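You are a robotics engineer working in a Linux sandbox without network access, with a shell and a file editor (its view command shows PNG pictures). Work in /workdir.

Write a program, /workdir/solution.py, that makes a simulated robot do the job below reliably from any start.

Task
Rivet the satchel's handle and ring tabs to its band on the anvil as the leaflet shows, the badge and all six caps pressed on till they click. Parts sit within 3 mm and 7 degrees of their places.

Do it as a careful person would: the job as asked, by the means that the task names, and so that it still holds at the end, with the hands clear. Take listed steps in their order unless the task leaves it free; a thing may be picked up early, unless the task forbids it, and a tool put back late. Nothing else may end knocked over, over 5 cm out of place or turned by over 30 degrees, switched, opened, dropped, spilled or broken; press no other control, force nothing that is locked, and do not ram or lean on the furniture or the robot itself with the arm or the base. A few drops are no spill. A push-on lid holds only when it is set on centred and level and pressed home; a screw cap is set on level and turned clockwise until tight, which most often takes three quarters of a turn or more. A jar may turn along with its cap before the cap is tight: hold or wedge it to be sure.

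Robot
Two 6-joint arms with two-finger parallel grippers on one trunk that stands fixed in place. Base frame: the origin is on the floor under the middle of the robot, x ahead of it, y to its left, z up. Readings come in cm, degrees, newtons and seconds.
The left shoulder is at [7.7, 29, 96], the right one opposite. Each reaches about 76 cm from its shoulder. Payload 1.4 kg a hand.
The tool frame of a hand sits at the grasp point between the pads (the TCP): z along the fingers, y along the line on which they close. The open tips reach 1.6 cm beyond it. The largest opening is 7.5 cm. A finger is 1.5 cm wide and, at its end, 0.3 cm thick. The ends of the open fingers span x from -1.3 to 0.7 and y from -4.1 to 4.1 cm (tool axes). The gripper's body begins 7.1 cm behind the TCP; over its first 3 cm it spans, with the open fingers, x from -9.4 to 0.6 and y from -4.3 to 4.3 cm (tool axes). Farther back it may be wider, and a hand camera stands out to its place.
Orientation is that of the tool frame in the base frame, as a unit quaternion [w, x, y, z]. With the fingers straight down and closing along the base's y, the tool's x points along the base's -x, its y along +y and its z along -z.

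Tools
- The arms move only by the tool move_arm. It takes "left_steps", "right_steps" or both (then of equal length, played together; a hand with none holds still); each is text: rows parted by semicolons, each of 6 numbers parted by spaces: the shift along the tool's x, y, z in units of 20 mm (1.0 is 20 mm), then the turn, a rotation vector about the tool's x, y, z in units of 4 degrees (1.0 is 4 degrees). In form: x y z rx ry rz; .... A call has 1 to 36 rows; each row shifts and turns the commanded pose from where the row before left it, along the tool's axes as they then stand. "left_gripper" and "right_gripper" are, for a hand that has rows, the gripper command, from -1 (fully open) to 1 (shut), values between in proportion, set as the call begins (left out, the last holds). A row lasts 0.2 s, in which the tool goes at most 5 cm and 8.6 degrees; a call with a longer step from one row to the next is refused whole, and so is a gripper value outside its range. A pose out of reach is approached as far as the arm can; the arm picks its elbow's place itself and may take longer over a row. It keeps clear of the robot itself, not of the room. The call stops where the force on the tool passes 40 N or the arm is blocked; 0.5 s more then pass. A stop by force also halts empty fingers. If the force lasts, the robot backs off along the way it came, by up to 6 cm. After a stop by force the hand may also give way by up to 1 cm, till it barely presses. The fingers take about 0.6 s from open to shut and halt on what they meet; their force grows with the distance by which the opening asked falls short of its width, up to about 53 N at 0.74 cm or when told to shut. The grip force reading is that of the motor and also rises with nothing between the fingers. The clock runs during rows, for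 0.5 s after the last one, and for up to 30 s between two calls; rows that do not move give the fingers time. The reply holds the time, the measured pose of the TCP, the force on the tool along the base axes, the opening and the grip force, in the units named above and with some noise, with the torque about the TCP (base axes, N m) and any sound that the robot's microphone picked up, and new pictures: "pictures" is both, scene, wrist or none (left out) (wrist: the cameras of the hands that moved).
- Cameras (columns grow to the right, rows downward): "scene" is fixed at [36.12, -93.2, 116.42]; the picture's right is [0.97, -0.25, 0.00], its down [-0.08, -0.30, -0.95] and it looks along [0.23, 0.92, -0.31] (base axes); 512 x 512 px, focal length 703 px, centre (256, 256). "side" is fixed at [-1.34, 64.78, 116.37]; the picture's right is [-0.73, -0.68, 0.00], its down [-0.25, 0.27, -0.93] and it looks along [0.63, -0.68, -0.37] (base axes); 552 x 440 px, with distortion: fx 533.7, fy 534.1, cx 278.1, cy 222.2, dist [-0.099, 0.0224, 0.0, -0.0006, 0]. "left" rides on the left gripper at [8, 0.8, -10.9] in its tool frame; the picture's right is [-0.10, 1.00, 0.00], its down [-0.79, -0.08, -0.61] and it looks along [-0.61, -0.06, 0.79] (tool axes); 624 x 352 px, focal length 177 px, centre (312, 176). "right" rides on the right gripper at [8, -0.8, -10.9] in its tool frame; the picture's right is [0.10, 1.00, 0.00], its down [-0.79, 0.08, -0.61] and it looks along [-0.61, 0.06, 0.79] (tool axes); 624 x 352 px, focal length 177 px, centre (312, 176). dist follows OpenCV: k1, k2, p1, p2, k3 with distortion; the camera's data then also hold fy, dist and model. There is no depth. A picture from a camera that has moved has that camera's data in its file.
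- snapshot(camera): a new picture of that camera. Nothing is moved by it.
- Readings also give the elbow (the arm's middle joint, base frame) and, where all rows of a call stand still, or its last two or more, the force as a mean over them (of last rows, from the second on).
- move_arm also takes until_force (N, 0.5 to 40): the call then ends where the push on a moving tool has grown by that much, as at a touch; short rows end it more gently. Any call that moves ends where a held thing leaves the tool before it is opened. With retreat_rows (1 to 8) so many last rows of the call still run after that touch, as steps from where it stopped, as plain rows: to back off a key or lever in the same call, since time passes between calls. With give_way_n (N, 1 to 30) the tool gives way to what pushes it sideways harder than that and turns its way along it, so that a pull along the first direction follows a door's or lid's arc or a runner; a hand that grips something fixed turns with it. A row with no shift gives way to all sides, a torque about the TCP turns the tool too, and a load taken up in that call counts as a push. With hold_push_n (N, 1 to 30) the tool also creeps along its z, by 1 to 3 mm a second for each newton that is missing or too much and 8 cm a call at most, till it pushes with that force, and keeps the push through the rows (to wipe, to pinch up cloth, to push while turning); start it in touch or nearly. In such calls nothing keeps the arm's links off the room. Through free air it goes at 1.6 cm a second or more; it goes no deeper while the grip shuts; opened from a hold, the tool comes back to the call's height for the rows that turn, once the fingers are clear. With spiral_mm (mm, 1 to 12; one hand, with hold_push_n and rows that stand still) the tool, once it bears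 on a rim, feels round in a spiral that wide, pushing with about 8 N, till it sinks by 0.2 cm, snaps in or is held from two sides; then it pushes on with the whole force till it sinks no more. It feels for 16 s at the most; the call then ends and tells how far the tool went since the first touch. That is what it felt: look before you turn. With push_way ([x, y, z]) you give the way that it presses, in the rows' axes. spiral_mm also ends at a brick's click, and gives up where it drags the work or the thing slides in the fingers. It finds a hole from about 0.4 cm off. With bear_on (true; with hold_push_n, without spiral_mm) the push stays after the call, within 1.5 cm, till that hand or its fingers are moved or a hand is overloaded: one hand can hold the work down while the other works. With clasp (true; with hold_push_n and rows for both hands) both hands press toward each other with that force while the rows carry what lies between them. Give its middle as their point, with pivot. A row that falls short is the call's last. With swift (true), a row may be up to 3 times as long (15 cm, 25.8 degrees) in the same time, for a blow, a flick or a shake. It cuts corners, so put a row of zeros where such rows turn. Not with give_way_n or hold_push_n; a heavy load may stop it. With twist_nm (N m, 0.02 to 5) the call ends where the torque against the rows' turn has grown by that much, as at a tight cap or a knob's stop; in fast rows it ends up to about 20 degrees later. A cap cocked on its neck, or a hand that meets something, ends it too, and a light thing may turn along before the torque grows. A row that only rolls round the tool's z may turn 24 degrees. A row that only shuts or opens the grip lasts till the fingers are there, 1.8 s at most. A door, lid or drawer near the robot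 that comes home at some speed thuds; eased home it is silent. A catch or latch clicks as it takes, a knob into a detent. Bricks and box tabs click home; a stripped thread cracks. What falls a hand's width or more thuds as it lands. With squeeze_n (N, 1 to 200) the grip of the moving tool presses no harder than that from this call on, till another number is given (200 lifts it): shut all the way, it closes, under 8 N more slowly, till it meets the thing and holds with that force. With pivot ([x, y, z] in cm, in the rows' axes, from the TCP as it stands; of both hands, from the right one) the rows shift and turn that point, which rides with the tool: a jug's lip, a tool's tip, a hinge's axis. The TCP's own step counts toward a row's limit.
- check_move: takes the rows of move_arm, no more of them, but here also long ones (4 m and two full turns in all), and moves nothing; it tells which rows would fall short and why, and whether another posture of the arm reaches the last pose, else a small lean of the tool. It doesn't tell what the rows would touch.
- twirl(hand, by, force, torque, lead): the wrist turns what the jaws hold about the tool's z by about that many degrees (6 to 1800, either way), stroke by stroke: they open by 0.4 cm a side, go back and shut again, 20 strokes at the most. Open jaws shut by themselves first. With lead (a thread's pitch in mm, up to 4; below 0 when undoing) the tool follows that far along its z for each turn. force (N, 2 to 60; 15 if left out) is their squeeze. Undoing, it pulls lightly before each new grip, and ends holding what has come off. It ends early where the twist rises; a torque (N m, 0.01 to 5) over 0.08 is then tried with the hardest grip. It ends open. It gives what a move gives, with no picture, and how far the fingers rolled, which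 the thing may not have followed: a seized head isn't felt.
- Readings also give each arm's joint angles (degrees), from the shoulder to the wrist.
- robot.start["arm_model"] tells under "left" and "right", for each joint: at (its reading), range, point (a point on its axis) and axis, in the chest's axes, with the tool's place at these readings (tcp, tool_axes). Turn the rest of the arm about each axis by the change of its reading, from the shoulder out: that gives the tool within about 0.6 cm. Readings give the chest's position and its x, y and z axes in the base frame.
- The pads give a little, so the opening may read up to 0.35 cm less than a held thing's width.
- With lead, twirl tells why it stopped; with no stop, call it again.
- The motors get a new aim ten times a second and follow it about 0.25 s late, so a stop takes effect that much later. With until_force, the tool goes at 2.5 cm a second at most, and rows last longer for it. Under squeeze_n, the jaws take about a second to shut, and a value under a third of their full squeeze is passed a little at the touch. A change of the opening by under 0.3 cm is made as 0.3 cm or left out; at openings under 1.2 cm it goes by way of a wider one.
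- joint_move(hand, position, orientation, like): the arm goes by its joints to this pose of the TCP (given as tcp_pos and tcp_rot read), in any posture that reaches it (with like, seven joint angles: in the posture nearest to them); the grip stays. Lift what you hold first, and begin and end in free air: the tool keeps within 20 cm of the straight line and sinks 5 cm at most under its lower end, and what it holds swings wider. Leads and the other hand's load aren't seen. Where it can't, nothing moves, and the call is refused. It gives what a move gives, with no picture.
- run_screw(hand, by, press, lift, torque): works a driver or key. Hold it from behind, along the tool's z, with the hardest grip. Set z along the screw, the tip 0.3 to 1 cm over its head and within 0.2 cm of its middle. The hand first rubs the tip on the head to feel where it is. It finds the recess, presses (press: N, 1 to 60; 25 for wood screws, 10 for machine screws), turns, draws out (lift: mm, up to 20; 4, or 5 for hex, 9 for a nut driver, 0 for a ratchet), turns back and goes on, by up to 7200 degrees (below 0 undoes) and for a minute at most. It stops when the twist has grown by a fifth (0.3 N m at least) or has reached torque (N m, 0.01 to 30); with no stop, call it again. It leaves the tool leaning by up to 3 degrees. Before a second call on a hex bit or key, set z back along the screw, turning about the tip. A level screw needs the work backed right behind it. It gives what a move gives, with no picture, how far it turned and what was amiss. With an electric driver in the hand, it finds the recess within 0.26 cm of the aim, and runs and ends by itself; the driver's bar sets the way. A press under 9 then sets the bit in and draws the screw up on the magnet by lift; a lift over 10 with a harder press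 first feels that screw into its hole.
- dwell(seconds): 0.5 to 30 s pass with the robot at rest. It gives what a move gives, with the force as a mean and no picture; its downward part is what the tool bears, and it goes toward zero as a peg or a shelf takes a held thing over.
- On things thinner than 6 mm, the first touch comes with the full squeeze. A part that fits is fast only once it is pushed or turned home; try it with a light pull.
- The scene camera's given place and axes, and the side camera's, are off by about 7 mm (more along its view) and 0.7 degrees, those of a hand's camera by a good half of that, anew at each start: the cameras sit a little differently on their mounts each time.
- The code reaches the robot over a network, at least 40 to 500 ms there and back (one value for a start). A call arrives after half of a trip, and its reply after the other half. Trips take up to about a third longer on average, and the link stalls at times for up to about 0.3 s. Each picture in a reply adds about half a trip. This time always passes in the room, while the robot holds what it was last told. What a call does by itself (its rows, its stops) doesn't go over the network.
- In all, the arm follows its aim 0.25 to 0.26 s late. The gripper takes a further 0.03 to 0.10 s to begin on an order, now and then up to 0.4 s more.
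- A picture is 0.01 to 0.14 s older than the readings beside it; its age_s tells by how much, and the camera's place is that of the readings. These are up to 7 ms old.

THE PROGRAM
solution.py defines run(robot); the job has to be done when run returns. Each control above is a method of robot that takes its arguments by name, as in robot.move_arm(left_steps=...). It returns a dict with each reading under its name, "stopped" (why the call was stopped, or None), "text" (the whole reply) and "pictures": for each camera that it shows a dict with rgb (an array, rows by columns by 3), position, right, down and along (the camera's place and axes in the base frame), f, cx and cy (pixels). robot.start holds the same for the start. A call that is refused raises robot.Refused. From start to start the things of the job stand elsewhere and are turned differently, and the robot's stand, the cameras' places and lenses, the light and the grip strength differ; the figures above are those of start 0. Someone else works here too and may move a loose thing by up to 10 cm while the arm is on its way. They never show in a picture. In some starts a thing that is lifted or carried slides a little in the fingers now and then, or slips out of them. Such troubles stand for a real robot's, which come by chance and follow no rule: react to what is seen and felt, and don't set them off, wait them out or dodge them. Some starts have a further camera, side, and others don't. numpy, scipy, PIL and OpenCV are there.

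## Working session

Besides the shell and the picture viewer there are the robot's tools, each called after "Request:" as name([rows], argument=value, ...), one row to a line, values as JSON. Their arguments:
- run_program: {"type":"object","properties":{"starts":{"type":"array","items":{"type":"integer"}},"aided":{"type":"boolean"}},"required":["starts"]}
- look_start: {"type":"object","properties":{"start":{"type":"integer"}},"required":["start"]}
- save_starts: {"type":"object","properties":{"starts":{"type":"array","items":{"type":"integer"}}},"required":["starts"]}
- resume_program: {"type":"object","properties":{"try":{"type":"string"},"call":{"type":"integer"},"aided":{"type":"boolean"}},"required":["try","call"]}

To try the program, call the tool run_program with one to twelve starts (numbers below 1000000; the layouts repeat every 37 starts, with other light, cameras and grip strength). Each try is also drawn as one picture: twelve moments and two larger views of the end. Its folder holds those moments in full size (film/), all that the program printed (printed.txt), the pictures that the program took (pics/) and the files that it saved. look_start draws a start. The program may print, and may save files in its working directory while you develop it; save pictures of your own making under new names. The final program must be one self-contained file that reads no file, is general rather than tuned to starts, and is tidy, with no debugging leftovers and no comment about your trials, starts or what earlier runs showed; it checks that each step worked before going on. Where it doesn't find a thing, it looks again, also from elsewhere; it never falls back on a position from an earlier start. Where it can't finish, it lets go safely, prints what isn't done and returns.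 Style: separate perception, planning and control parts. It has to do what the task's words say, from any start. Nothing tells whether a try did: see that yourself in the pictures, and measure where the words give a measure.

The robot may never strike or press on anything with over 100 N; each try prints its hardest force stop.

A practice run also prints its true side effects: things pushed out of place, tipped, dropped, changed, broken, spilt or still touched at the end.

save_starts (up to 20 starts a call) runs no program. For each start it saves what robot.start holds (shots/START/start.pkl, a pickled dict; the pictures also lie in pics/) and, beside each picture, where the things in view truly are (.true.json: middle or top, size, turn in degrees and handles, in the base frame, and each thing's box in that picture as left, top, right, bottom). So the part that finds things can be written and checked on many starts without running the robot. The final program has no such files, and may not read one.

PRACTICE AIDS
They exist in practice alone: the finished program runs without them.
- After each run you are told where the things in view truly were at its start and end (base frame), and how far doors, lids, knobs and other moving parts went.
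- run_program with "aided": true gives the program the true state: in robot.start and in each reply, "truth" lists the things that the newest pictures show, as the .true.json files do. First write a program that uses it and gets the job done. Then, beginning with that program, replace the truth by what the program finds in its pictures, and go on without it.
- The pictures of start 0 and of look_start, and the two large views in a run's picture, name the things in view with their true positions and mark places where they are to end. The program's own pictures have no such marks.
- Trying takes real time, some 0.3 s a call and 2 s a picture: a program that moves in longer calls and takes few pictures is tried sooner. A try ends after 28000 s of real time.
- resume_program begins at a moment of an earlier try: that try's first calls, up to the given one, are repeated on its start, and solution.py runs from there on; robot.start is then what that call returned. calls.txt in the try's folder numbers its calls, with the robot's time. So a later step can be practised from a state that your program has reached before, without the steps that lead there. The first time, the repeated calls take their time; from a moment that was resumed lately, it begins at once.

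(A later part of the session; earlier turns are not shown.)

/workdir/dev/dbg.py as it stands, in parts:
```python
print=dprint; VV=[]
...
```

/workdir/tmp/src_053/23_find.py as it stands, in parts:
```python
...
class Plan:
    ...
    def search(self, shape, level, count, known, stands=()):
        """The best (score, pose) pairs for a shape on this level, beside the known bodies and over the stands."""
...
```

```bash
cd /workdir && grep -nE "^(PLAN|RELAY|TROUBLE|ANVIL|EXAMINED|STEP|NO ROOM|LOST|TRAVEL|Stopped)|SNAP|KICK" runs/053_start106/dev.txt | cut -c1-190 | head -75; grep refused runs/053_start106/dev.txt | cut -c1-170 | sort | uniq -c | sort -rn | head -5
```

```text
13:EXAMINED cap [54.1 -2.9 74.8] t0 0.98 -> cap [54.1 -2.8 74.8] t0 0.96 3 None call 64
14:EXAMINED cap [ 56.  -20.7  75.2] t0 0.98 -> cap [ 56.2 -20.7  75.2] t0 0.99 3 None call 71
15:EXAMINED cap [35.3  4.3 74. ] t0 0.96 -> cap [35.2  4.4 74.1] t0 0.99 3 None call 78
16:EXAMINED post [ 49.4 -21.6  75.2] t0 0.95 -> post [ 49.4 -21.5  75.2] t0 0.97 3 None call 85
17:EXAMINED cap [39.6 -3.6 74.4] t90 0.94 -> cap [39.1 -3.6 74. ] t0 1.00 3 None call 92
18:EXAMINED post [53.6  4.3 74.8] t0 0.93 -> post [53.7  4.5 74.8] t0 0.93 3 None call 99
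19:EXAMINED cap [39.2  9.  74. ] t0 0.90 -> cap [39.3  8.9 74. ] t0 0.98 3 None call 106
20:EXAMINED post [49.1 -7.5 74. ] t0 0.89 -> post [49.2 -7.6 73.9] t0 0.95 3 None call 113
21:EXAMINED post [59.2 -7.3 74. ] t0 0.89 -> post [59.3 -7.3 74. ] t0 0.94 3 None call 119
22:EXAMINED post [ 62.8 -14.7  74. ] t0 0.83 -> post [ 63.  -14.7  74. ] t0 0.94 3 None call 125
23:EXAMINED post [69.  -1.  73.9] t0 0.79 -> post [68.9 -0.9 73.9] t0 0.72 3 None call 132
24:EXAMINED post [65.2  9.6 74.1] t0 0.58 -> post [65.8  8.9 74. ] t0 0.59 3 None call 138
26:ANVIL [51.71  9.19 74.  ] 90.4 call 138 cpu 92 mem ['194520', '180660']
30:EXAMINED post [ 59.5 -10.1  74.5] t106 0.57 -> post [60.4 -9.1 74. ] t0 0.00 3 None call 152
34:EXAMINED cap [53.4 12.9 74.8] t0 0.97 -> cap [53.4 13.  74.8] t0 0.98 3 None call 174
35:ANVIL [51.71  9.19 74.  ] 90.4 call 174 cpu 111 mem ['196860', '183516']
37:RELAY cap [54.1 -2.8 74.8]->[35.7 11.1 74. ] right cost 10.9 tilt 20->20 az 0->75 at [0.3 0.  0.4] tilt 0 -> 0
46:EXAMINED cap [35.7 11.1 74. ] t0 9.00 -> cap [35.9 11.3 74.2] t0 0.99 3 None call 203
47:RELAY post [53.6  4.4 74.8]->[39.7  5.1 74. ] left cost 12.7 tilt 25->25 az -0->-15 at [0.3 0.  1.3] tilt 0 -> 0
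53:TROUBLE a post is not where it should be call 214
55:EXAMINED post [49.1 -5.9 74.8] t0 0.53 -> post [48.3 -6.3 75.3] t105 0.17 3 None call 229
57:EXAMINED post [ 49.2 -10.   74.5] t106 0.47 -> cap [ 49.9 -11.   74. ] t0 0.13 3 None call 236
60:EXAMINED post [ 57.3 -25.4  74.5] t106 0.90 -> cap [ 57.  -26.   74.6] t90 0.11 3 None call 251
63:ANVIL [51.71  9.19 74.  ] 90.4 call 258 cpu 157 mem ['196860', '162952']
65:RELAY cap [53.4 13.  74.8]->[39.7  5.1 74. ] left cost 40.3 tilt 10->10 az -0->-15 at [0.3 0.  0.3] tilt 0 -> 0
74:EXAMINED cap [39.7  5.2 74. ] t0 9.00 -> cap [39.8  5.2 74. ] t0 0.99 3 None call 283
75:RELAY post [53.6  4.5 74.8]->[35.7  7.1 74. ] left cost 18.0 tilt 20->20 az -0->-15 at [0.3 0.  1.3] tilt 0 -> 0
81:TROUBLE a post is not where it should be call 294
83:ANVIL [51.71  9.19 74.  ] 90.4 call 302 cpu 185 mem ['196860', '163232']
85:RELAY post [53.7  4.2 74.8]->[35.7  7.1 74. ] left cost 16.8 tilt 20->20 az -0->-15 at [0.3 0.  1.3] tilt 0 -> 0
94:EXAMINED post [35.8  7.  74. ] t0 0.96 -> post [35.5  7.1 74. ] t0 0.95 3 None call 332
95:PLAN post at 12.1 cm from  post [35.5  7.1 74. ]->[51.6 21.3 76.4] left cost 0.0 tilt 5->5 az -45->90 at [ 0.2 -0.2  0.8]
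108:PLAN post at 9.6 cm from t post [49.2 -7.5 73.9]->[51.7 18.8 76.4] left cost 1.0 tilt 30->30 az -45->45 at [ 0.2 -0.2  1.1]
123:PLAN post at 7.5 cm from t post [59.3 -7.2 74. ]->[51.7 16.7 76.4] left cost 3.0 tilt 45->45 az -30->60 at [ 0.3 -0.2  1.2]
139:STEP DONE the post at 12.1 cm from the anvil's middle call 403 real 1037
140:PLAN post at -12.1 cm from post [ 49.5 -21.5  75.2]->[51.8 -2.9 76.4] right cost 0.4 tilt 25->25 az -75->30 at [ 0.1 -0.3  1. ]
174:PLAN post at -9.6 cm from  post [ 63.  -14.6  74. ]->[51.8 -0.4 76.4] right cost 1.1 tilt 35->35 az 15->0 at [0.3 0.1 1.2]
189:PLAN post at -7.5 cm from  post [68.9 -1.  73.9]->[51.8  1.7 76.4] right cost 12.4 tilt 50->50 az 30->75 at [0.3 0.2 1.3]
207:STEP DONE the post at -12.1 cm from the anvil's middle call 496 real 1238
208:PLAN strip at 0.0 cm from  strip [42.2 39.  76. ]->[51.7  9.2 76.6] left cost 1.9 tilt 5->5 az 0->90 at [ 2.2  0.  -0.4]
228:PLAN band at 0.0 cm from t band [42.2 32.2 76. ]->[51.7  9.2 76.8] left cost 0.4 tilt 10->10 az 0->90 at [ 1.1  0.  -0.4]
242:STEP DONE the band at 0.0 cm from the anvil's middle call 560 real 1414
243:PLAN badge at 0.0 cm from  badge [45.4  7.  75.4]->[51.7  9.2 77.2] left cost 0.7 tilt 25->25 az -55->-90 at [-0.5  0.   0.6]
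269:  SNAP badge True 20
271:STEP DONE the badge at 0.0 cm from the anvil's middle call 599 real 1545
272:PLAN ring tab at 12.1 cm f ring tab [33.8 21.8 74. ]->[51.6 21.3 77.1] left cost 4.0 tilt 0->0 az -86->90 at [1.8 0.  0.5]
290:STEP DONE the ring tab at 12.1 cm from the anvil's middle call 628 real 1616
291:PLAN ring tab at -12.1 cm  ring tab [67.1  9.3 74. ]->[51.8 -2.9 77.1] left cost 5.5 tilt 50->50 az -59->0 at [1.6 0.1 1.8]
309:STEP DONE the ring tab at -12.1 cm from the anvil's middle call 656 real 1710
310:PLAN handle at 0.0 cm from handle [58.6  9.7 74. ]->[51.7  9.2 77.1] left cost 1.2 tilt 29->29 az -88->-90 at [-0.4 -0.2  3.7]
324:STEP DONE the handle at 0.0 cm from the anvil's middle call 692 real 1808
325:PLAN cap at 12.1 cm from t cap [35.3  4.3 74.1]->[51.6 21.3 77.6] left cost 1.1 tilt 5->5 az -135->-60 at [-0.2 -0.2  0.2]
338:  SNAPHELD cap True 20 tilt 5 r 47 w 1.1 [ 0.02  0.01 -0.14  0.06  0.1   0.  ]
340:STEP DONE the cap at 12.1 cm from the anvil's middle call 715 real 1878
341:PLAN cap at -12.1 cm from  cap [39.2 -3.6 74. ]->[51.8 -2.9 77.6] left cost 6.8 tilt 30->30 az -105->-75 at [0.  0.1 0.4]
360:  SNAPHELD cap True 20 tilt 31 r 56 w 1.1 [-0.15 -0.09 -0.11 -0.52  0.05 -0.31]
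362:STEP DONE the cap at -12.1 cm from the anvil's middle call 743 real 1998
363:PLAN cap at -9.6 cm from t cap [39.3  9.  74. ]->[51.8 -0.4 77.6] left cost 1.0 tilt 30->30 az -105->-60 at [-0.1 -0.3  0.5]
376:  SNAPHELD cap True 20 tilt 31 r 55 w 1.09 [-0.07 -0.01 -0.15 -0.11  0.03 -0.24]
378:STEP DONE the cap at -9.6 cm from the anvil's middle call 764 real 2098
379:PLAN cap at -7.5 cm from t cap [35.9 11.3 74.2]->[51.8  1.7 77.6] left cost 1.1 tilt 30->30 az -105->-60 at [-0.1 -0.3  0.5]
405:  SNAPHELD cap False 36 tilt 31 r 53 w 1.09 [-0.   -0.14 -0.11 -1.4  -1.16 -0.48]
406:TROUBLE the cap does not snap on call 788
409:EXAMINED cap [36.1 11.3 74. ] t0 9.00 -> cap [35.9 11.5 74. ] t0 0.99 3 None call 806
410:PLAN cap at -7.5 cm from t cap [39.8  5.2 74. ]->[51.8  1.7 77.6] right cost 1.0 tilt 30->30 az -0->60 at [0.3 0.  0.5]
428:  SNAPHELD cap True 33 tilt 31 r 55 w 1.12 [ 0.07  0.27 -0.15  1.69 -0.45  0.31]
430:STEP DONE the cap at -7.5 cm from the anvil's middle call 831 real 2533
431:PLAN cap at 7.5 cm from th cap [35.9 11.5 74. ]->[51.7 16.7 77.6] left cost 0.9 tilt 20->20 az -120->-60 at [-0.2 -0.3  0.4]
444:  SNAPHELD cap True 20 tilt 21 r 47 w 1.12 [-0.03  0.06 -0.14 -0.66  0.   -0.05]
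446:STEP DONE the cap at 7.5 cm from the anvil's middle call 852 real 2648
447:PLAN cap at 9.6 cm from th cap [ 56.3 -20.7  75.2]->[51.7 18.8 77.6] right cost 6.4 tilt 50->50 az -45->45 at [ 0.3 -0.3  0.7]
479:  SNAPHELD cap False 29 tilt 51 r 66 w 1.09 [ 0.27  0.64  0.28  2.83 -1.74  0.43]
480:TROUBLE the cap does not snap on call 884
483:EXAMINED cap [ 56.2 -21.   75.2] t0 9.00 -> cap [ 56.  -20.8  75.2] t0 0.99 3 None call 901
484:PLAN cap at 9.6 cm from th cap [ 56.  -20.8  75.2]->[51.7 18.8 77.6] right cost 9.8 tilt 53->53 az 60->15 at [0.2 0.3 0.7]
     37   refused right right hand would fall short: row 3, 4, 5, 6, 7, 8 (row 3: the arm is stretched; short by 2.8 cm and 1.0 degrees; another posture of the arm reaches th
      2   refused right right hand would fall short: row 3, 4, 5, 6, 7, 8, 23, 24, 25, 26 (row 3: the arm is stretched; short by 2.8 cm and 1.0 degrees; another posture of th
      1   refused right right hand would fall short: row 3, 4, 5, 6, 7, 8, 22, 23, 24, 25 (row 3: the arm is stretched; short by 2.8 cm and 1.0 degrees; another posture of th
```

```bash
cd /workdir && sed -n '379,482p' runs/053_start106/dev.txt | cut -c1-190;  sed -n '47,53p;75,81p' runs/053_start106/dev.txt | cut -c1-190
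```

```text
PLAN cap at -7.5 cm from t cap [35.9 11.3 74.2]->[51.8  1.7 77.6] left cost 1.1 tilt 30->30 az -105->-60 at [-0.1 -0.3  0.5]
 seen [ 0.05 -0.02 -0.07  0.   -0.   -0.  ] [1.0] None
  belies 21 1.00
 at grasp err [ 0.11  0.01 -0.03 -0.21 -0.1   0.43] [-0.11  0.44  0.54]
 shut w 1.12 of 1.14 []
  in hand [-0.02  0.05  0.01 -0.    0.8  -0.  ] w 1.12 None
  belies 12 0.75
  in hand [1.0, 1.0] [0. 0. 0. 0. 0. 0.] w 1.12 None
  in hand [0.75, 0.85] [0. 0. 0. 0. 0. 0.] w 1.12 None
   dab [ 0.23 -0.3  -0.07] seen [ 0.26 -0.32 -0.06 -0.58 -0.76 -0.16] h 77.97 [ 0.5 -0.2  2.8]
    tried [ 0.26 -0.32 -0.06]
   dab [-0.01 -0.26 -0.12] seen [ 0.01 -0.27 -0.12 -0.53 -0.47 -0.84] h 77.92 [-0.9  0.6  2.4]
    tried [ 0.01 -0.27 -0.12]
   dab [-0.07 -0.15 -0.1 ] seen [-0.05 -0.16 -0.1  -0.46 -0.61 -0.48] h 77.94 [ 0.  -0.2  1.9]
    tried [-0.05 -0.16 -0.1 ]
   dab [-0.04 -0.2  -0.19] seen [-0.02 -0.22 -0.18 -0.57 -0.7  -0.71] h 77.86 [-0.8  0.4  2.7]
    tried [-0.02 -0.22 -0.18]
   dab [ 0.07 -0.14 -0.17] seen [ 0.1  -0.16 -0.16 -0.67 -0.74 -0.56] h 77.88 [-0.7  0.3  2.9]
    tried [ 0.1  -0.16 -0.16]
   dab [-0.09  0.01 -0.37] seen [-0.08  0.   -0.36 -0.29 -0.26 -0.4 ] h 77.67 [-0.4  0.6  3.1]
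  DABS cap left [-0.08  0.   -0.36] 6
   press 20 [-0.13 -0.05 -0.03] [-0.83  0.58  2.15] []
   press 25 [-0.11 -0.02 -0.06] [0.28 0.01 2.58] []
   press 29 [-0.16 -0.02 -0.04] [-0.25  0.31  1.29] []
   press 33 [-0.13  0.01 -0.08] [0.01 0.09 1.37] []
   press 36 [-0.   -0.14 -0.11] [-2.2  1.3  1.6] ['stopped in row 11 (left hand): the arm was blocked (hand on something outside); the commanded pose is now the measured one']
  SNAPHELD cap False 36 tilt 31 r 53 w 1.09 [-0.   -0.14 -0.11 -1.4  -1.16 -0.48]
TROUBLE the cap does not snap on call 788
  in hand [0.42, 0.75] [-0.09  0.   -0.01 -0.    1.07 -0.  ] w 1.09 None
  in hand [0.92, 0.92] [0. 0. 0. 0. 0. 0.] w 1.09 None
EXAMINED cap [36.1 11.3 74. ] t0 9.00 -> cap [35.9 11.5 74. ] t0 0.99 3 None call 806
PLAN cap at -7.5 cm from t cap [39.8  5.2 74. ]->[51.8  1.7 77.6] right cost 1.0 tilt 30->30 az -0->60 at [0.3 0.  0.5]
 seen [-0.01  0.09  0.05 -0.   -0.   -0.  ] [1.0] None
  belies 23 1.00
 at grasp err [-0.03  0.12  0.06  0.16 -0.03  0.04] [-0.68  0.07  2.26]
 shut w 1.16 of 1.14 []
  in hand [ 0.01  0.12 -0.01  0.02 -0.33  0.  ] w 1.16 None
  belies 14 1.00
  in hand [1.0, 1.0] [0. 0. 0. 0. 0. 0.] w 1.16 None
  in hand [1.0, 1.0] [0. 0. 0. 0. 0. 0.] w 1.16 None
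   dab [ 0.14  0.09 -0.19] seen [ 0.15  0.11 -0.19  0.59 -0.21 -0.34] h 77.90 [-0.8 -0.6  2.9]
    tried [ 0.15  0.11 -0.19]
   dab [ 0.04  0.06 -0.52] seen [ 0.04  0.09 -0.52  0.64 -0.06 -0.28] h 77.58 [-0.9 -0.3  2.2]
  DABS cap right [ 0.04  0.09 -0.52] 2
   press 20 [-0.01  0.07 -0.02] [-0.72 -0.31  2.96] []
   press 25 [-0.01  0.19 -0.02] [-0.8  -0.45  2.6 ] []
   press 29 [ 0.02  0.15 -0.02] [-0.7  -0.27  1.83] []
    HEARD heard: snap call 827
   press 33 [ 0.07  0.27 -0.15] [-1.4 -1.2  3.1] ['heard: snap', 'stopped in row 12 (right hand): the arm was blocked (hand on something outside); the commanded pose is now the measured one'
  SNAPHELD cap True 33 tilt 31 r 55 w 1.12 [ 0.07  0.27 -0.15  1.69 -0.45  0.31]
  belies 138 0.96
STEP DONE the cap at -7.5 cm from the anvil's middle call 831 real 2533
PLAN cap at 7.5 cm from th cap [35.9 11.5 74. ]->[51.7 16.7 77.6] left cost 0.9 tilt 20->20 az -120->-60 at [-0.2 -0.3  0.4]
 seen [-0.04  0.   -0.03 -0.   -0.   -0.  ] [1.0] None
  belies 20 1.00
 at grasp err [-0.02 -0.05  0.07 -0.14 -0.09  0.15] [-0.31 -0.28  3.88]
 shut w 1.16 of 1.14 []
  in hand [ 0.   -0.07  0.01  0.02  0.47  0.  ] w 1.16 None
  belies 13 1.00
  in hand [0.85, 0.86] [0. 0. 0. 0. 0. 0.] w 1.16 None
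  in hand [0.92, 1.0] [0. 0. 0. 0. 0. 0.] w 1.16 None
   dab [-0.04  0.   -0.51] seen [-0.03 -0.01 -0.51 -0.22 -0.    0.34] h 77.44 [ 1.  -0.6  2.4]
  DABS cap left [-0.03 -0.01 -0.51] 1
    HEARD heard: snap call 848
   press 20 [-0.03  0.06 -0.14] [-0.82 -0.22  1.72] ['heard: snap']
  SNAPHELD cap True 20 tilt 21 r 47 w 1.12 [-0.03  0.06 -0.14 -0.66  0.   -0.05]
  belies 152 0.95
STEP DONE the cap at 7.5 cm from the anvil's middle call 852 real 2648
PLAN cap at 9.6 cm from th cap [ 56.3 -20.7  75.2]->[51.7 18.8 77.6] right cost 6.4 tilt 50->50 az -45->45 at [ 0.3 -0.3  0.7]
 seen [-0.09 -0.13  0.03  0.   -0.   -0.  ] [1.0] None
  belies 24 1.00
 at grasp err [-0.01 -0.05 -0.01 -0.13 -0.16  0.06] [-0.59  0.27  0.59]
 shut w 1.12 of 1.14 []
  in hand [ 0.    0.07  0.    0.   -0.02  0.  ] w 1.12 None
  belies 7 0.88
  in hand [1.0, 1.0] [0. 0. 0. 0. 0. 0.] w 1.12 None
  in hand [1.0, 1.0] [0. 0. 0. 0. 0. 0.] w 1.12 None
   dab [ 0.07  0.15 -0.15] seen [ 0.08  0.16 -0.14  0.41 -0.47  0.18] h 77.92 [-0.7 -1.   2.2]
    tried [ 0.08  0.16 -0.14]
   dab [-0.04  0.02 -0.13] seen [-0.03  0.03 -0.12  0.26 -0.37  0.17] h 77.94 [-0.1 -0.6  1.2]
    tried [-0.03  0.03 -0.12]
   dab [-0.03  0.   -0.13] seen [-0.02  0.01 -0.12  0.21 -0.39 -0.03] h 77.94 [-1.6 -1.4  1.7]
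    tried [ 0.   -0.01 -0.12]
   dab [-0.03  0.09 -0.13] seen [-0.02  0.1  -0.12  0.39 -0.43 -0.01] h 77.94 [-0.9 -1.   2.7]
    tried [ 0.06  0.1  -0.12]
   dab [-0.08  0.14 -0.11] seen [-0.07  0.15 -0.1   0.44 -0.4   0.17] h 77.96 [-0.7 -1.   2.6]
    tried [-0.01  0.09 -0.1 ]
   dab [-0.07  0.09 -0.11] seen [-0.05  0.1  -0.1   0.38 -0.54  0.14] h 77.96 [ 0.4 -0.1  2.6]
    tried [ 0.01  0.04 -0.1 ]
   dab [-0.06  0.11 -0.11] seen [-0.05  0.12 -0.1   0.34 -0.44  0.12] h 77.96 [-0.1 -0.3  1.8]
    tried [-0.01  0.04 -0.1 ]
   dab [-0.12  0.08 -0.12] seen [-0.11  0.09 -0.11  0.31 -0.35  0.21] h 77.95 [0.6 0.8 1.5]
    tried [-0.07  0.01 -0.11]
  in hand [1.0, 1.0] [0. 0. 0. 0. 0. 0.] w 1.12 None
   dab [ 0.17 -0.06  0.09] seen [ 0.18 -0.05  0.09  0.22 -0.12 -0.27] h 78.16 [-1.1 -1.2  3.4]
   dab [ 0.18 -0.02 -0.17] seen [ 0.2  -0.   -0.16  0.55 -0.54 -0.32] h 77.91 [-0.3 -0.6  2.5]
  DABS cap right [ 0.2  -0.06 -0.16] 4
   press 20 [-0.1  -0.03  0.07] [-0.32 -0.61  1.51] []
   press 25 [-0.22 -0.04  0.04] [-1.31 -1.63  1.37] []
   press 29 [0.27 0.64 0.28] [-4.5 -5.7  9.4] ['stopped in row 11 (right hand): the arm was blocked; the commanded pose is now the measured one']
  SNAPHELD cap False 29 tilt 51 r 66 w 1.09 [ 0.27  0.64  0.28  2.83 -1.74  0.43]
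TROUBLE the cap does not snap on call 884
  in hand [1.0, 1.0] [0. 0. 0. 0. 0. 0.] w 1.09 None
  in hand [0.87, 1.0] [0. 0. 0. 0. 0. 0.] w 1.09 None
RELAY post [53.6  4.4 74.8]->[39.7  5.1 74. ] left cost 12.7 tilt 25->25 az -0->-15 at [0.3 0.  1.3] tilt 0 -> 0
 seen [-0.03  0.03 -0.02 -0.   -0.    0.  ] [0.62, 0.62, 0.48, 0.15] None
  belies 5 0.62
 at grasp err [ 0.03 -0.07 -0.05  0.09  0.02 -0.23] [-1.01  0.81  0.55]
 shut w 0.05 of 0.36 []
  in hand [0.  0.1 0.  0.  0.  0. ] w 0.05 None
TROUBLE a post is not where it should be call 214
RELAY post [53.6  4.5 74.8]->[35.7  7.1 74. ] left cost 18.0 tilt 20->20 az -0->-15 at [0.3 0.  1.3] tilt 0 -> 0
 seen [ 0.33  0.02 -0.03  0.   -0.    0.  ] [0.38, 0.38, 0.5, 0.08] None
  belies 7 0.75
 at grasp err [ 0.08  0.04 -0.05 -0.19 -0.1  -0.12] [ 1.59 -0.71 -0.23]
 shut w 0.09 of 0.36 []
  in hand [ 0.03  0.22  0.01  0.01  0.04 -0.  ] w 0.09 None
TROUBLE a post is not where it should be call 294
```

```bash
cd /workdir && cat tmp/raw.py; python3 tmp/raw.py 053_start106 881 882 883 884 885 | cut -c1-260; cat tmp/stops.py; cat > tmp/p1.py <<'EOF'
import re,glob,sys
import numpy as np
for f in sorted(glob.glob('/workdir/runs/0[45]*/dev.txt')):
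    run=f.split('/')[-2]
    if int(run[:3])<45: continue
    P=[]
    for l in open(f):
        if l.startswith('   press'): P.append(l)
        if 'SNAPHELD' in l:
            w=l.split(); 
            st=[p for p in P if 'stopped' in p]
            print(run,w[2],w[3],'tilt',w[5],'r',w[7],l[l.index('['):].strip(),'STOP '+re.search(r'stopped in row (\d+) \((\w+) hand\): ([^;]*)',st[0]).expand(r'\1 \2 \3') if st else '')
            P=[]
        if l.startswith('  SNAP '): P=[]
EOF
python3 tmp/p1.py | sort -k5,5n -k7,7n | awk '$3>=29 || /STOP/' | cut -c1-190
```

```text
exec(open('/workdir/dev/off.py').read())
ims=[]
for n in map(int,sys.argv[2:]):
    try: S=load('/workdir/runs/%s/v/%04d.pkl'%(sys.argv[1],n))
    except FileNotFoundError: continue
    ims.append(label(S['v'].raw.copy(),n))
    print(n,[(t['name'][-5:],t['centre'],t['yaw'],t['tilt']) for t in (S['truth'] or []) if t['name'] in('leather band','stiffening strip','oval badge','rivet post')])
out(tile(ims,2))
import glob,re,sys,numpy as np
tot=0; opens=0
for d in sorted(sum([glob.glob('runs/%s_start*'%g) for g in sys.argv[1:]],[])):
    try: T=open(d+'/log.txt').read().split('## ')[1:]
    except: continue
    prev={}
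    for i,t in enumerate(T):
        head=t.split('\n')[0]; tot+=1
        m=re.search(r'passed its limit at (\d+)',t)
        w={h:float(x) for h,x in re.findall(r'(\w+)_grip_width: (\S+)',t)}
        g={h:float(x) for h,x in re.findall(r'(\w+)_grasp_force: (\S+)',t)}
        for h in w:
            if h in prev and prev[h][1]>10 and g[h]<3 and w[h]>prev[h][0]: opens+=1
        if m or 'pop' in t or 'thud' in t:
            h=re.search(r'\((\w+) hand\)',t); h=h.group(1) if h else list(w)[0]
            row=re.search(r'stopped in row (\d+)',t)
            print(d[5:],head[:90],h,'row',row and row.group(1),m and m.group(1),'w',prev.get(h),'->',w.get(h),re.findall(r'heard.*',t),re.findall(h+r'_tcp_pos: (.*)',t))
        for h in w: prev[h]=(w[h],g[h])
print(tot,opens)
045_start6 True 33 tilt 0 r 37 [ 0.01  0.06 -0.16  0.12 -0.23  0.19] 
045_start13 False 39 tilt 0 r 39 [-0.17  0.03 -0.45 -0.28  0.23 -0.03] 
047_start81 True 33 tilt 0 r 47 [ 0.04  0.12 -0.16  0.29 -0.21 -0.24] 
050_start63 True 33 tilt 4 r 42 [ 0.05  0.04 -0.18  0.28  0.21 -0.22] 
052_start73 False 39 tilt 5 r 37 [ 0.   -0.04 -0.07  0.09  0.23  0.13] 
052_start73 False 39 tilt 5 r 37 [ 0.07  0.01 -0.03 -0.1  -0.05 -0.1 ] 
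052_start73 False 39 tilt 5 r 37 [-0.01 -0.03 -0.07 -0.06  0.22 -0.01] 
049_start85 True 33 tilt 5 r 43 [-0.02  0.07 -0.12  0.11  0.24  0.39] 
048_start55 True 29 tilt 6 r 42 [ 0.02 -0.01 -0.11 -0.17  0.15  0.11] 
050_start64 True 33 tilt 6 r 52 [-0.16  0.09 -0.1  -0.11  0.06  0.1 ] 
050_start61 False 39 tilt 10 r 33 [-0.33  0.15 -0.39  0.15  0.62 -0.23] 
045_start6 True 33 tilt 10 r 37 [ 0.07  0.   -0.14  0.06 -0.1  -0.08] 
052_start73 False 39 tilt 10 r 37 [ 0.01 -0.07 -0.03 -0.17  0.18 -0.11] 
048_start56 True 29 tilt 10 r 41 [ 0.   -0.04 -0.11 -0.33  0.15 -0.1 ] 
049_start76 True 33 tilt 10 r 42 [-0.23  0.07 -0.45 -0.25  0.22 -0.03] 
052_start72 True 29 tilt 10 r 42 [-0.02  0.06 -0.17 -0.16 -0.33  0.08] 
048_start55 True 29 tilt 15 r 44 [-0.09  0.11 -0.12  0.04  0.28 -0.03] 
049_start76 True 33 tilt 15 r 48 [ 0.01  0.04 -0.16 -0.15 -0.33  0.04] 
046_start37 True 29 tilt 15 r 49 [ 0.02 -0.02 -0.15 -0.33  0.18 -0.05] 
050_start61 False 36 tilt 20 r 34 [-0.33 -0.05 -0.39  0.02  0.69  0.04] 
050_start61 False 39 tilt 20 r 35 [-0.3   0.04 -0.43  0.05  0.42 -0.41] 
049_start119 True 33 tilt 20 r 36 [ 0.01 -0.   -0.12  0.03  0.14  0.07] 
052_start73 True 33 tilt 20 r 38 [-0.02 -0.07 -0.14 -0.5   0.03 -0.01] 
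053_start110 True 33 tilt 20 r 38 [-0.05 -0.05 -0.1  -0.21  0.14 -0.01] 
048_start55 True 29 tilt 20 r 41 [-0.08  0.01 -0.14 -0.21 -0.12  0.06] 
048_start57 True 29 tilt 20 r 47 [ 0.05 -0.04 -0.16 -0.13 -0.18  0.06] 
052_start74 True 36 tilt 20 r 50 [-0.06  0.   -0.11 -0.06  0.26  0.01] 
049_start119 True 29 tilt 21 r 44 [-0.02 -0.02 -0.08 -0.15  0.03 -0.12] 
048_start59 False 33 tilt 21 r 46 [-0.21  0.12 -0.45  0.08  0.65  0.29] 
048_start54 True 33 tilt 25 r 50 [-0.02  0.03 -0.12  0.15  0.05  0.13] 
048_start56 True 29 tilt 25 r 53 [-0.06 -0.04 -0.14  0.59  0.38  0.05] 
049_start123 True 33 tilt 26 r 50 [-0.07 -0.26  0.03 -0.39  0.54  0.21] 
049_start119 True 29 tilt 26 r 51 [-0.08  0.08 -0.16 -0.26 -0.04 -0.25] 
050_start64 True 29 tilt 26 r 52 [-0.04  0.02 -0.12  0.05 -0.1   0.01] 
050_start64 True 29 tilt 30 r 53 [-0.02  0.05 -0.13  0.47  0.14  0.  ] 
048_start56 True 29 tilt 30 r 54 [-0.03  0.   -0.14 -0.53 -0.45 -0.05] 
047_start81 True 29 tilt 30 r 55 [-0.07 -0.03 -0.17  0.41 -0.06  0.09] 
052_start72 True 36 tilt 31 r 43 [ 0.   -0.02 -0.13 -0.49 -0.04  0.02] 
048_start57 True 29 tilt 31 r 48 [-0.07  0.   -0.17 -0.14 -0.01  0.11] 
053_start106 False 36 tilt 31 r 53 [-0.   -0.14 -0.11 -1.4  -1.16 -0.48] STOP 11 left the arm was blocked (hand on something outside)
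045_start13 True 29 tilt 31 r 55 [-0.09 -0.05 -0.15  0.9   0.09  0.09] 
048_start51 True 29 tilt 31 r 55 [-0.03 -0.03 -0.17  0.48 -0.64 -0.1 ] 
053_start106 True 33 tilt 31 r 55 [ 0.07  0.27 -0.15  1.69 -0.45  0.31] STOP 12 right the arm was blocked (hand on something outside)
048_start59 True 33 tilt 32 r 47 [-0.02 -0.06 -0.16 -0.43 -0.02  0.01] 
053_start110 True 33 tilt 35 r 47 [-0.04  0.18 -0.14  0.54 -0.24  0.16] 
048_start56 True 29 tilt 35 r 56 [-0.1   0.18 -0.27  0.07  0.28  0.08] 
045_start13 False 39 tilt 36 r 45 [-0.03  0.08 -0.06  0.27  0.03 -0.04] 
046_start37 True 33 tilt 36 r 50 [-0.13  0.14 -0.13  0.06 -0.72  0.31] 
048_start59 False 39 tilt 41 r 44 [-0.34 -0.12 -0.22 -0.3   0.66  0.16] 
053_start110 True 33 tilt 42 r 60 [-0.1   0.02 -0.18  1.15 -0.77  0.18] STOP 12 right the arm was blocked
052_start73 False 33 tilt 44 r 60 [ 0.26  0.48  0.57  1.95 -1.03  0.45] STOP 12 right the arm was blocked (hand on something outside)
052_start73 False 29 tilt 45 r 60 [ 0.35  0.05 -0.09  0.78 -1.53 -0.33] STOP 12 right the arm was blocked
048_start51 True 33 tilt 46 r 48 [-0.13 -0.17 -0.17 -1.16 -0.16  0.02] 
045_start9 True 36 tilt 48 r 50 [-0.11 -0.1  -0.15  0.41 -0.15  0.07] 
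053_start106 False 29 tilt 49 r 66 [ 0.4   0.64  0.02  2.15 -1.61  0.57] STOP 11 right the arm was blocked (hand on something outside)
053_start106 False 29 tilt 49 r 66 [ 0.54  0.7   0.08  2.63 -1.97  0.53] STOP 11 right the arm was blocked (hand on something outside)
053_start106 False 29 tilt 51 r 66 [ 0.16  0.54  0.17  2.86 -1.39  0.15] STOP 11 right the arm was blocked (hand on something outside)
053_start106 False 29 tilt 51 r 66 [ 0.27  0.64  0.28  2.83 -1.74  0.43] STOP 11 right the arm was blocked
053_start106 False 29 tilt 52 r 66 [ 0.73  0.89  0.68  3.17 -2.32 -0.93] STOP 11 right the arm was blocked (hand on something outside)
053_start106 False 29 tilt 53 r 66 [ 0.63  0.78  1.14  3.78 -2.02 -0.43] STOP 11 right the arm was blocked (hand on something outside)
053_start106 False 29 tilt 56 r 66 [ 0.34  0.84  1.06  3.3  -2.31 -0.57] STOP 11 right the arm was blockedTraceback (most recent call last):
  File "/workdir/tmp/raw.py", line 8, in <module>
    out(tile(ims,2))
        ~~~~^^^^^^^
  File "/workdir/dev/util.py", line 9, in tile
    h=max(i.shape[0] for i in ims); w=max(i.shape[1] for i in ims)
ValueError: max() iterable argument is empty
```

```bash
cd /workdir && awk '/^## 88[0-5] /{p=1} /^## 886 /{p=0} p' runs/053_start106/log.txt | cut -c1-220 | grep -v "^left\|^chest"; grep -h -i "blocked" runs/*/log.txt | sed 's/[0-9]\+/N/g' | sort | uniq -c | sort -rn | head
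```

```text
## 880 move_arm {} 
time_s: 2463.5
right_tcp_pos: [51.43, 18.97, 80.52]
right_tcp_rot: [0.412, -0.338, 0.83, 0.165]
right_ft_force: [0.0, -0.7, 3.4]
right_mean force: [-1.07, -1.25, 3.38]
right_ft_torque: [0.04, 0.0, -0.01]
right_grip_width: 1.12
right_grasp_force: 26.4
right_joint angles: [47.8, 67.2, 0.0, 54.3, 5.9, 92.9, 1.9]
right_elbow: [23.7, -10.5, 106.3]
right joints allow a turn about the tool's z of: [110.0, -120.0]
stops so far: 2
## 881 move_arm {} 
time_s: 2469.1
right_tcp_pos: [51.67, 19.21, 80.27]
right_tcp_rot: [0.416, -0.337, 0.828, 0.166]
right_ft_force: [-0.2, -0.8, 2.1]
right_mean force: [-0.33, -0.63, 2.49]
right_ft_torque: [-0.03, 0.0, 0.06]
right_grip_width: 1.12
right_grasp_force: 27.2
right_joint angles: [47.8, 68.1, 0.0, 53.3, 5.4, 93.1, 1.9]
right_elbow: [23.8, -10.41, 105.81]
right joints allow a turn about the tool's z of: [110.0, -120.0]
stops so far: 2
## 882 move_arm {'squeeze_n': 200} 
time_s: 2472.8
right_tcp_pos: [51.61, 19.14, 80.34]
right_tcp_rot: [0.415, -0.337, 0.829, 0.167]
right_ft_force: [-0.2, 1.0, 1.7]
right_mean force: [-0.32, -0.61, 1.51]
right_ft_torque: [-0.03, -0.01, -0.02]
right_grip_width: 1.09
right_grasp_force: 60.3
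right_joint angles: [47.7, 67.9, 0.0, 53.5, 5.6, 93.0, 2.1]
right_elbow: [23.8, -10.41, 105.9]
right joints allow a turn about the tool's z of: [110.0, -120.0]
stops so far: 2
## 883 move_arm {'squeeze_n': 200} 
time_s: 2477.2
right_tcp_pos: [51.63, 19.0, 80.3]
right_tcp_rot: [0.414, -0.338, 0.828, 0.168]
right_ft_force: [-0.9, -0.4, 1.6]
right_mean force: [-1.31, -1.63, 1.37]
right_ft_torque: [0.06, -0.01, 0.0]
right_grip_width: 1.09
right_grasp_force: 60.4
right_joint angles: [47.6, 67.6, 0.0, 54.1, 5.1, 92.6, 1.9]
right_elbow: [23.82, -10.5, 105.99]
right joints allow a turn about the tool's z of: [110.0, -120.0]
stops so far: 2
## 884 move_arm {'squeeze_n': 200} 
time_s: 2479.9
right_tcp_pos: [51.95, 19.81, 80.57]
right_tcp_rot: [0.436, -0.332, 0.816, 0.183]
right_ft_force: [-4.5, -5.7, 9.4]
right_ft_torque: [0.03, -0.2, -0.06]
right_grip_width: 1.09
right_grasp_force: 60.8
right_joint angles: [47.8, 67.7, 0.0, 55.7, 0.1, 92.4, 2.2]
right_elbow: [23.81, -10.41, 105.98]
right joints allow a turn about the tool's z of: [110.0, -120.0]
stops so far: 3
stopped in row 11 (right hand): the arm was blocked; the commanded pose is now the measured one
## 885 move_arm {} 
time_s: 2482.2
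right_tcp_pos: [50.71, 18.6, 80.56]
right_tcp_rot: [0.389, -0.344, 0.839, 0.161]
right_ft_force: [-0.3, -0.7, -0.1]
right_mean force: [-0.6, -0.92, -0.82]
right_ft_torque: [-0.01, 0.0, 0.0]
right_grip_width: 1.09
right_grasp_force: 59.8
right_joint angles: [47.8, 66.9, 0.0, 52.7, 10.6, 92.4, 2.1]
right_elbow: [23.72, -10.5, 106.41]
right joints allow a turn about the tool's z of: [110.0, -120.0]
stops so far: 3
     10 stopped in row N (right hand): the arm was blocked (hand on something outside); the commanded pose is now the measured one
      8 stopped in row N (right hand): the arm was blocked; the commanded pose is now the measured one
      2 stopped in row N (left hand): the arm was blocked (hand on something outside); the commanded pose is now the measured one
      1 stopped in row N (right hand): the arm was blocked (arm near the robot's body); the commanded pose is now the measured one
```

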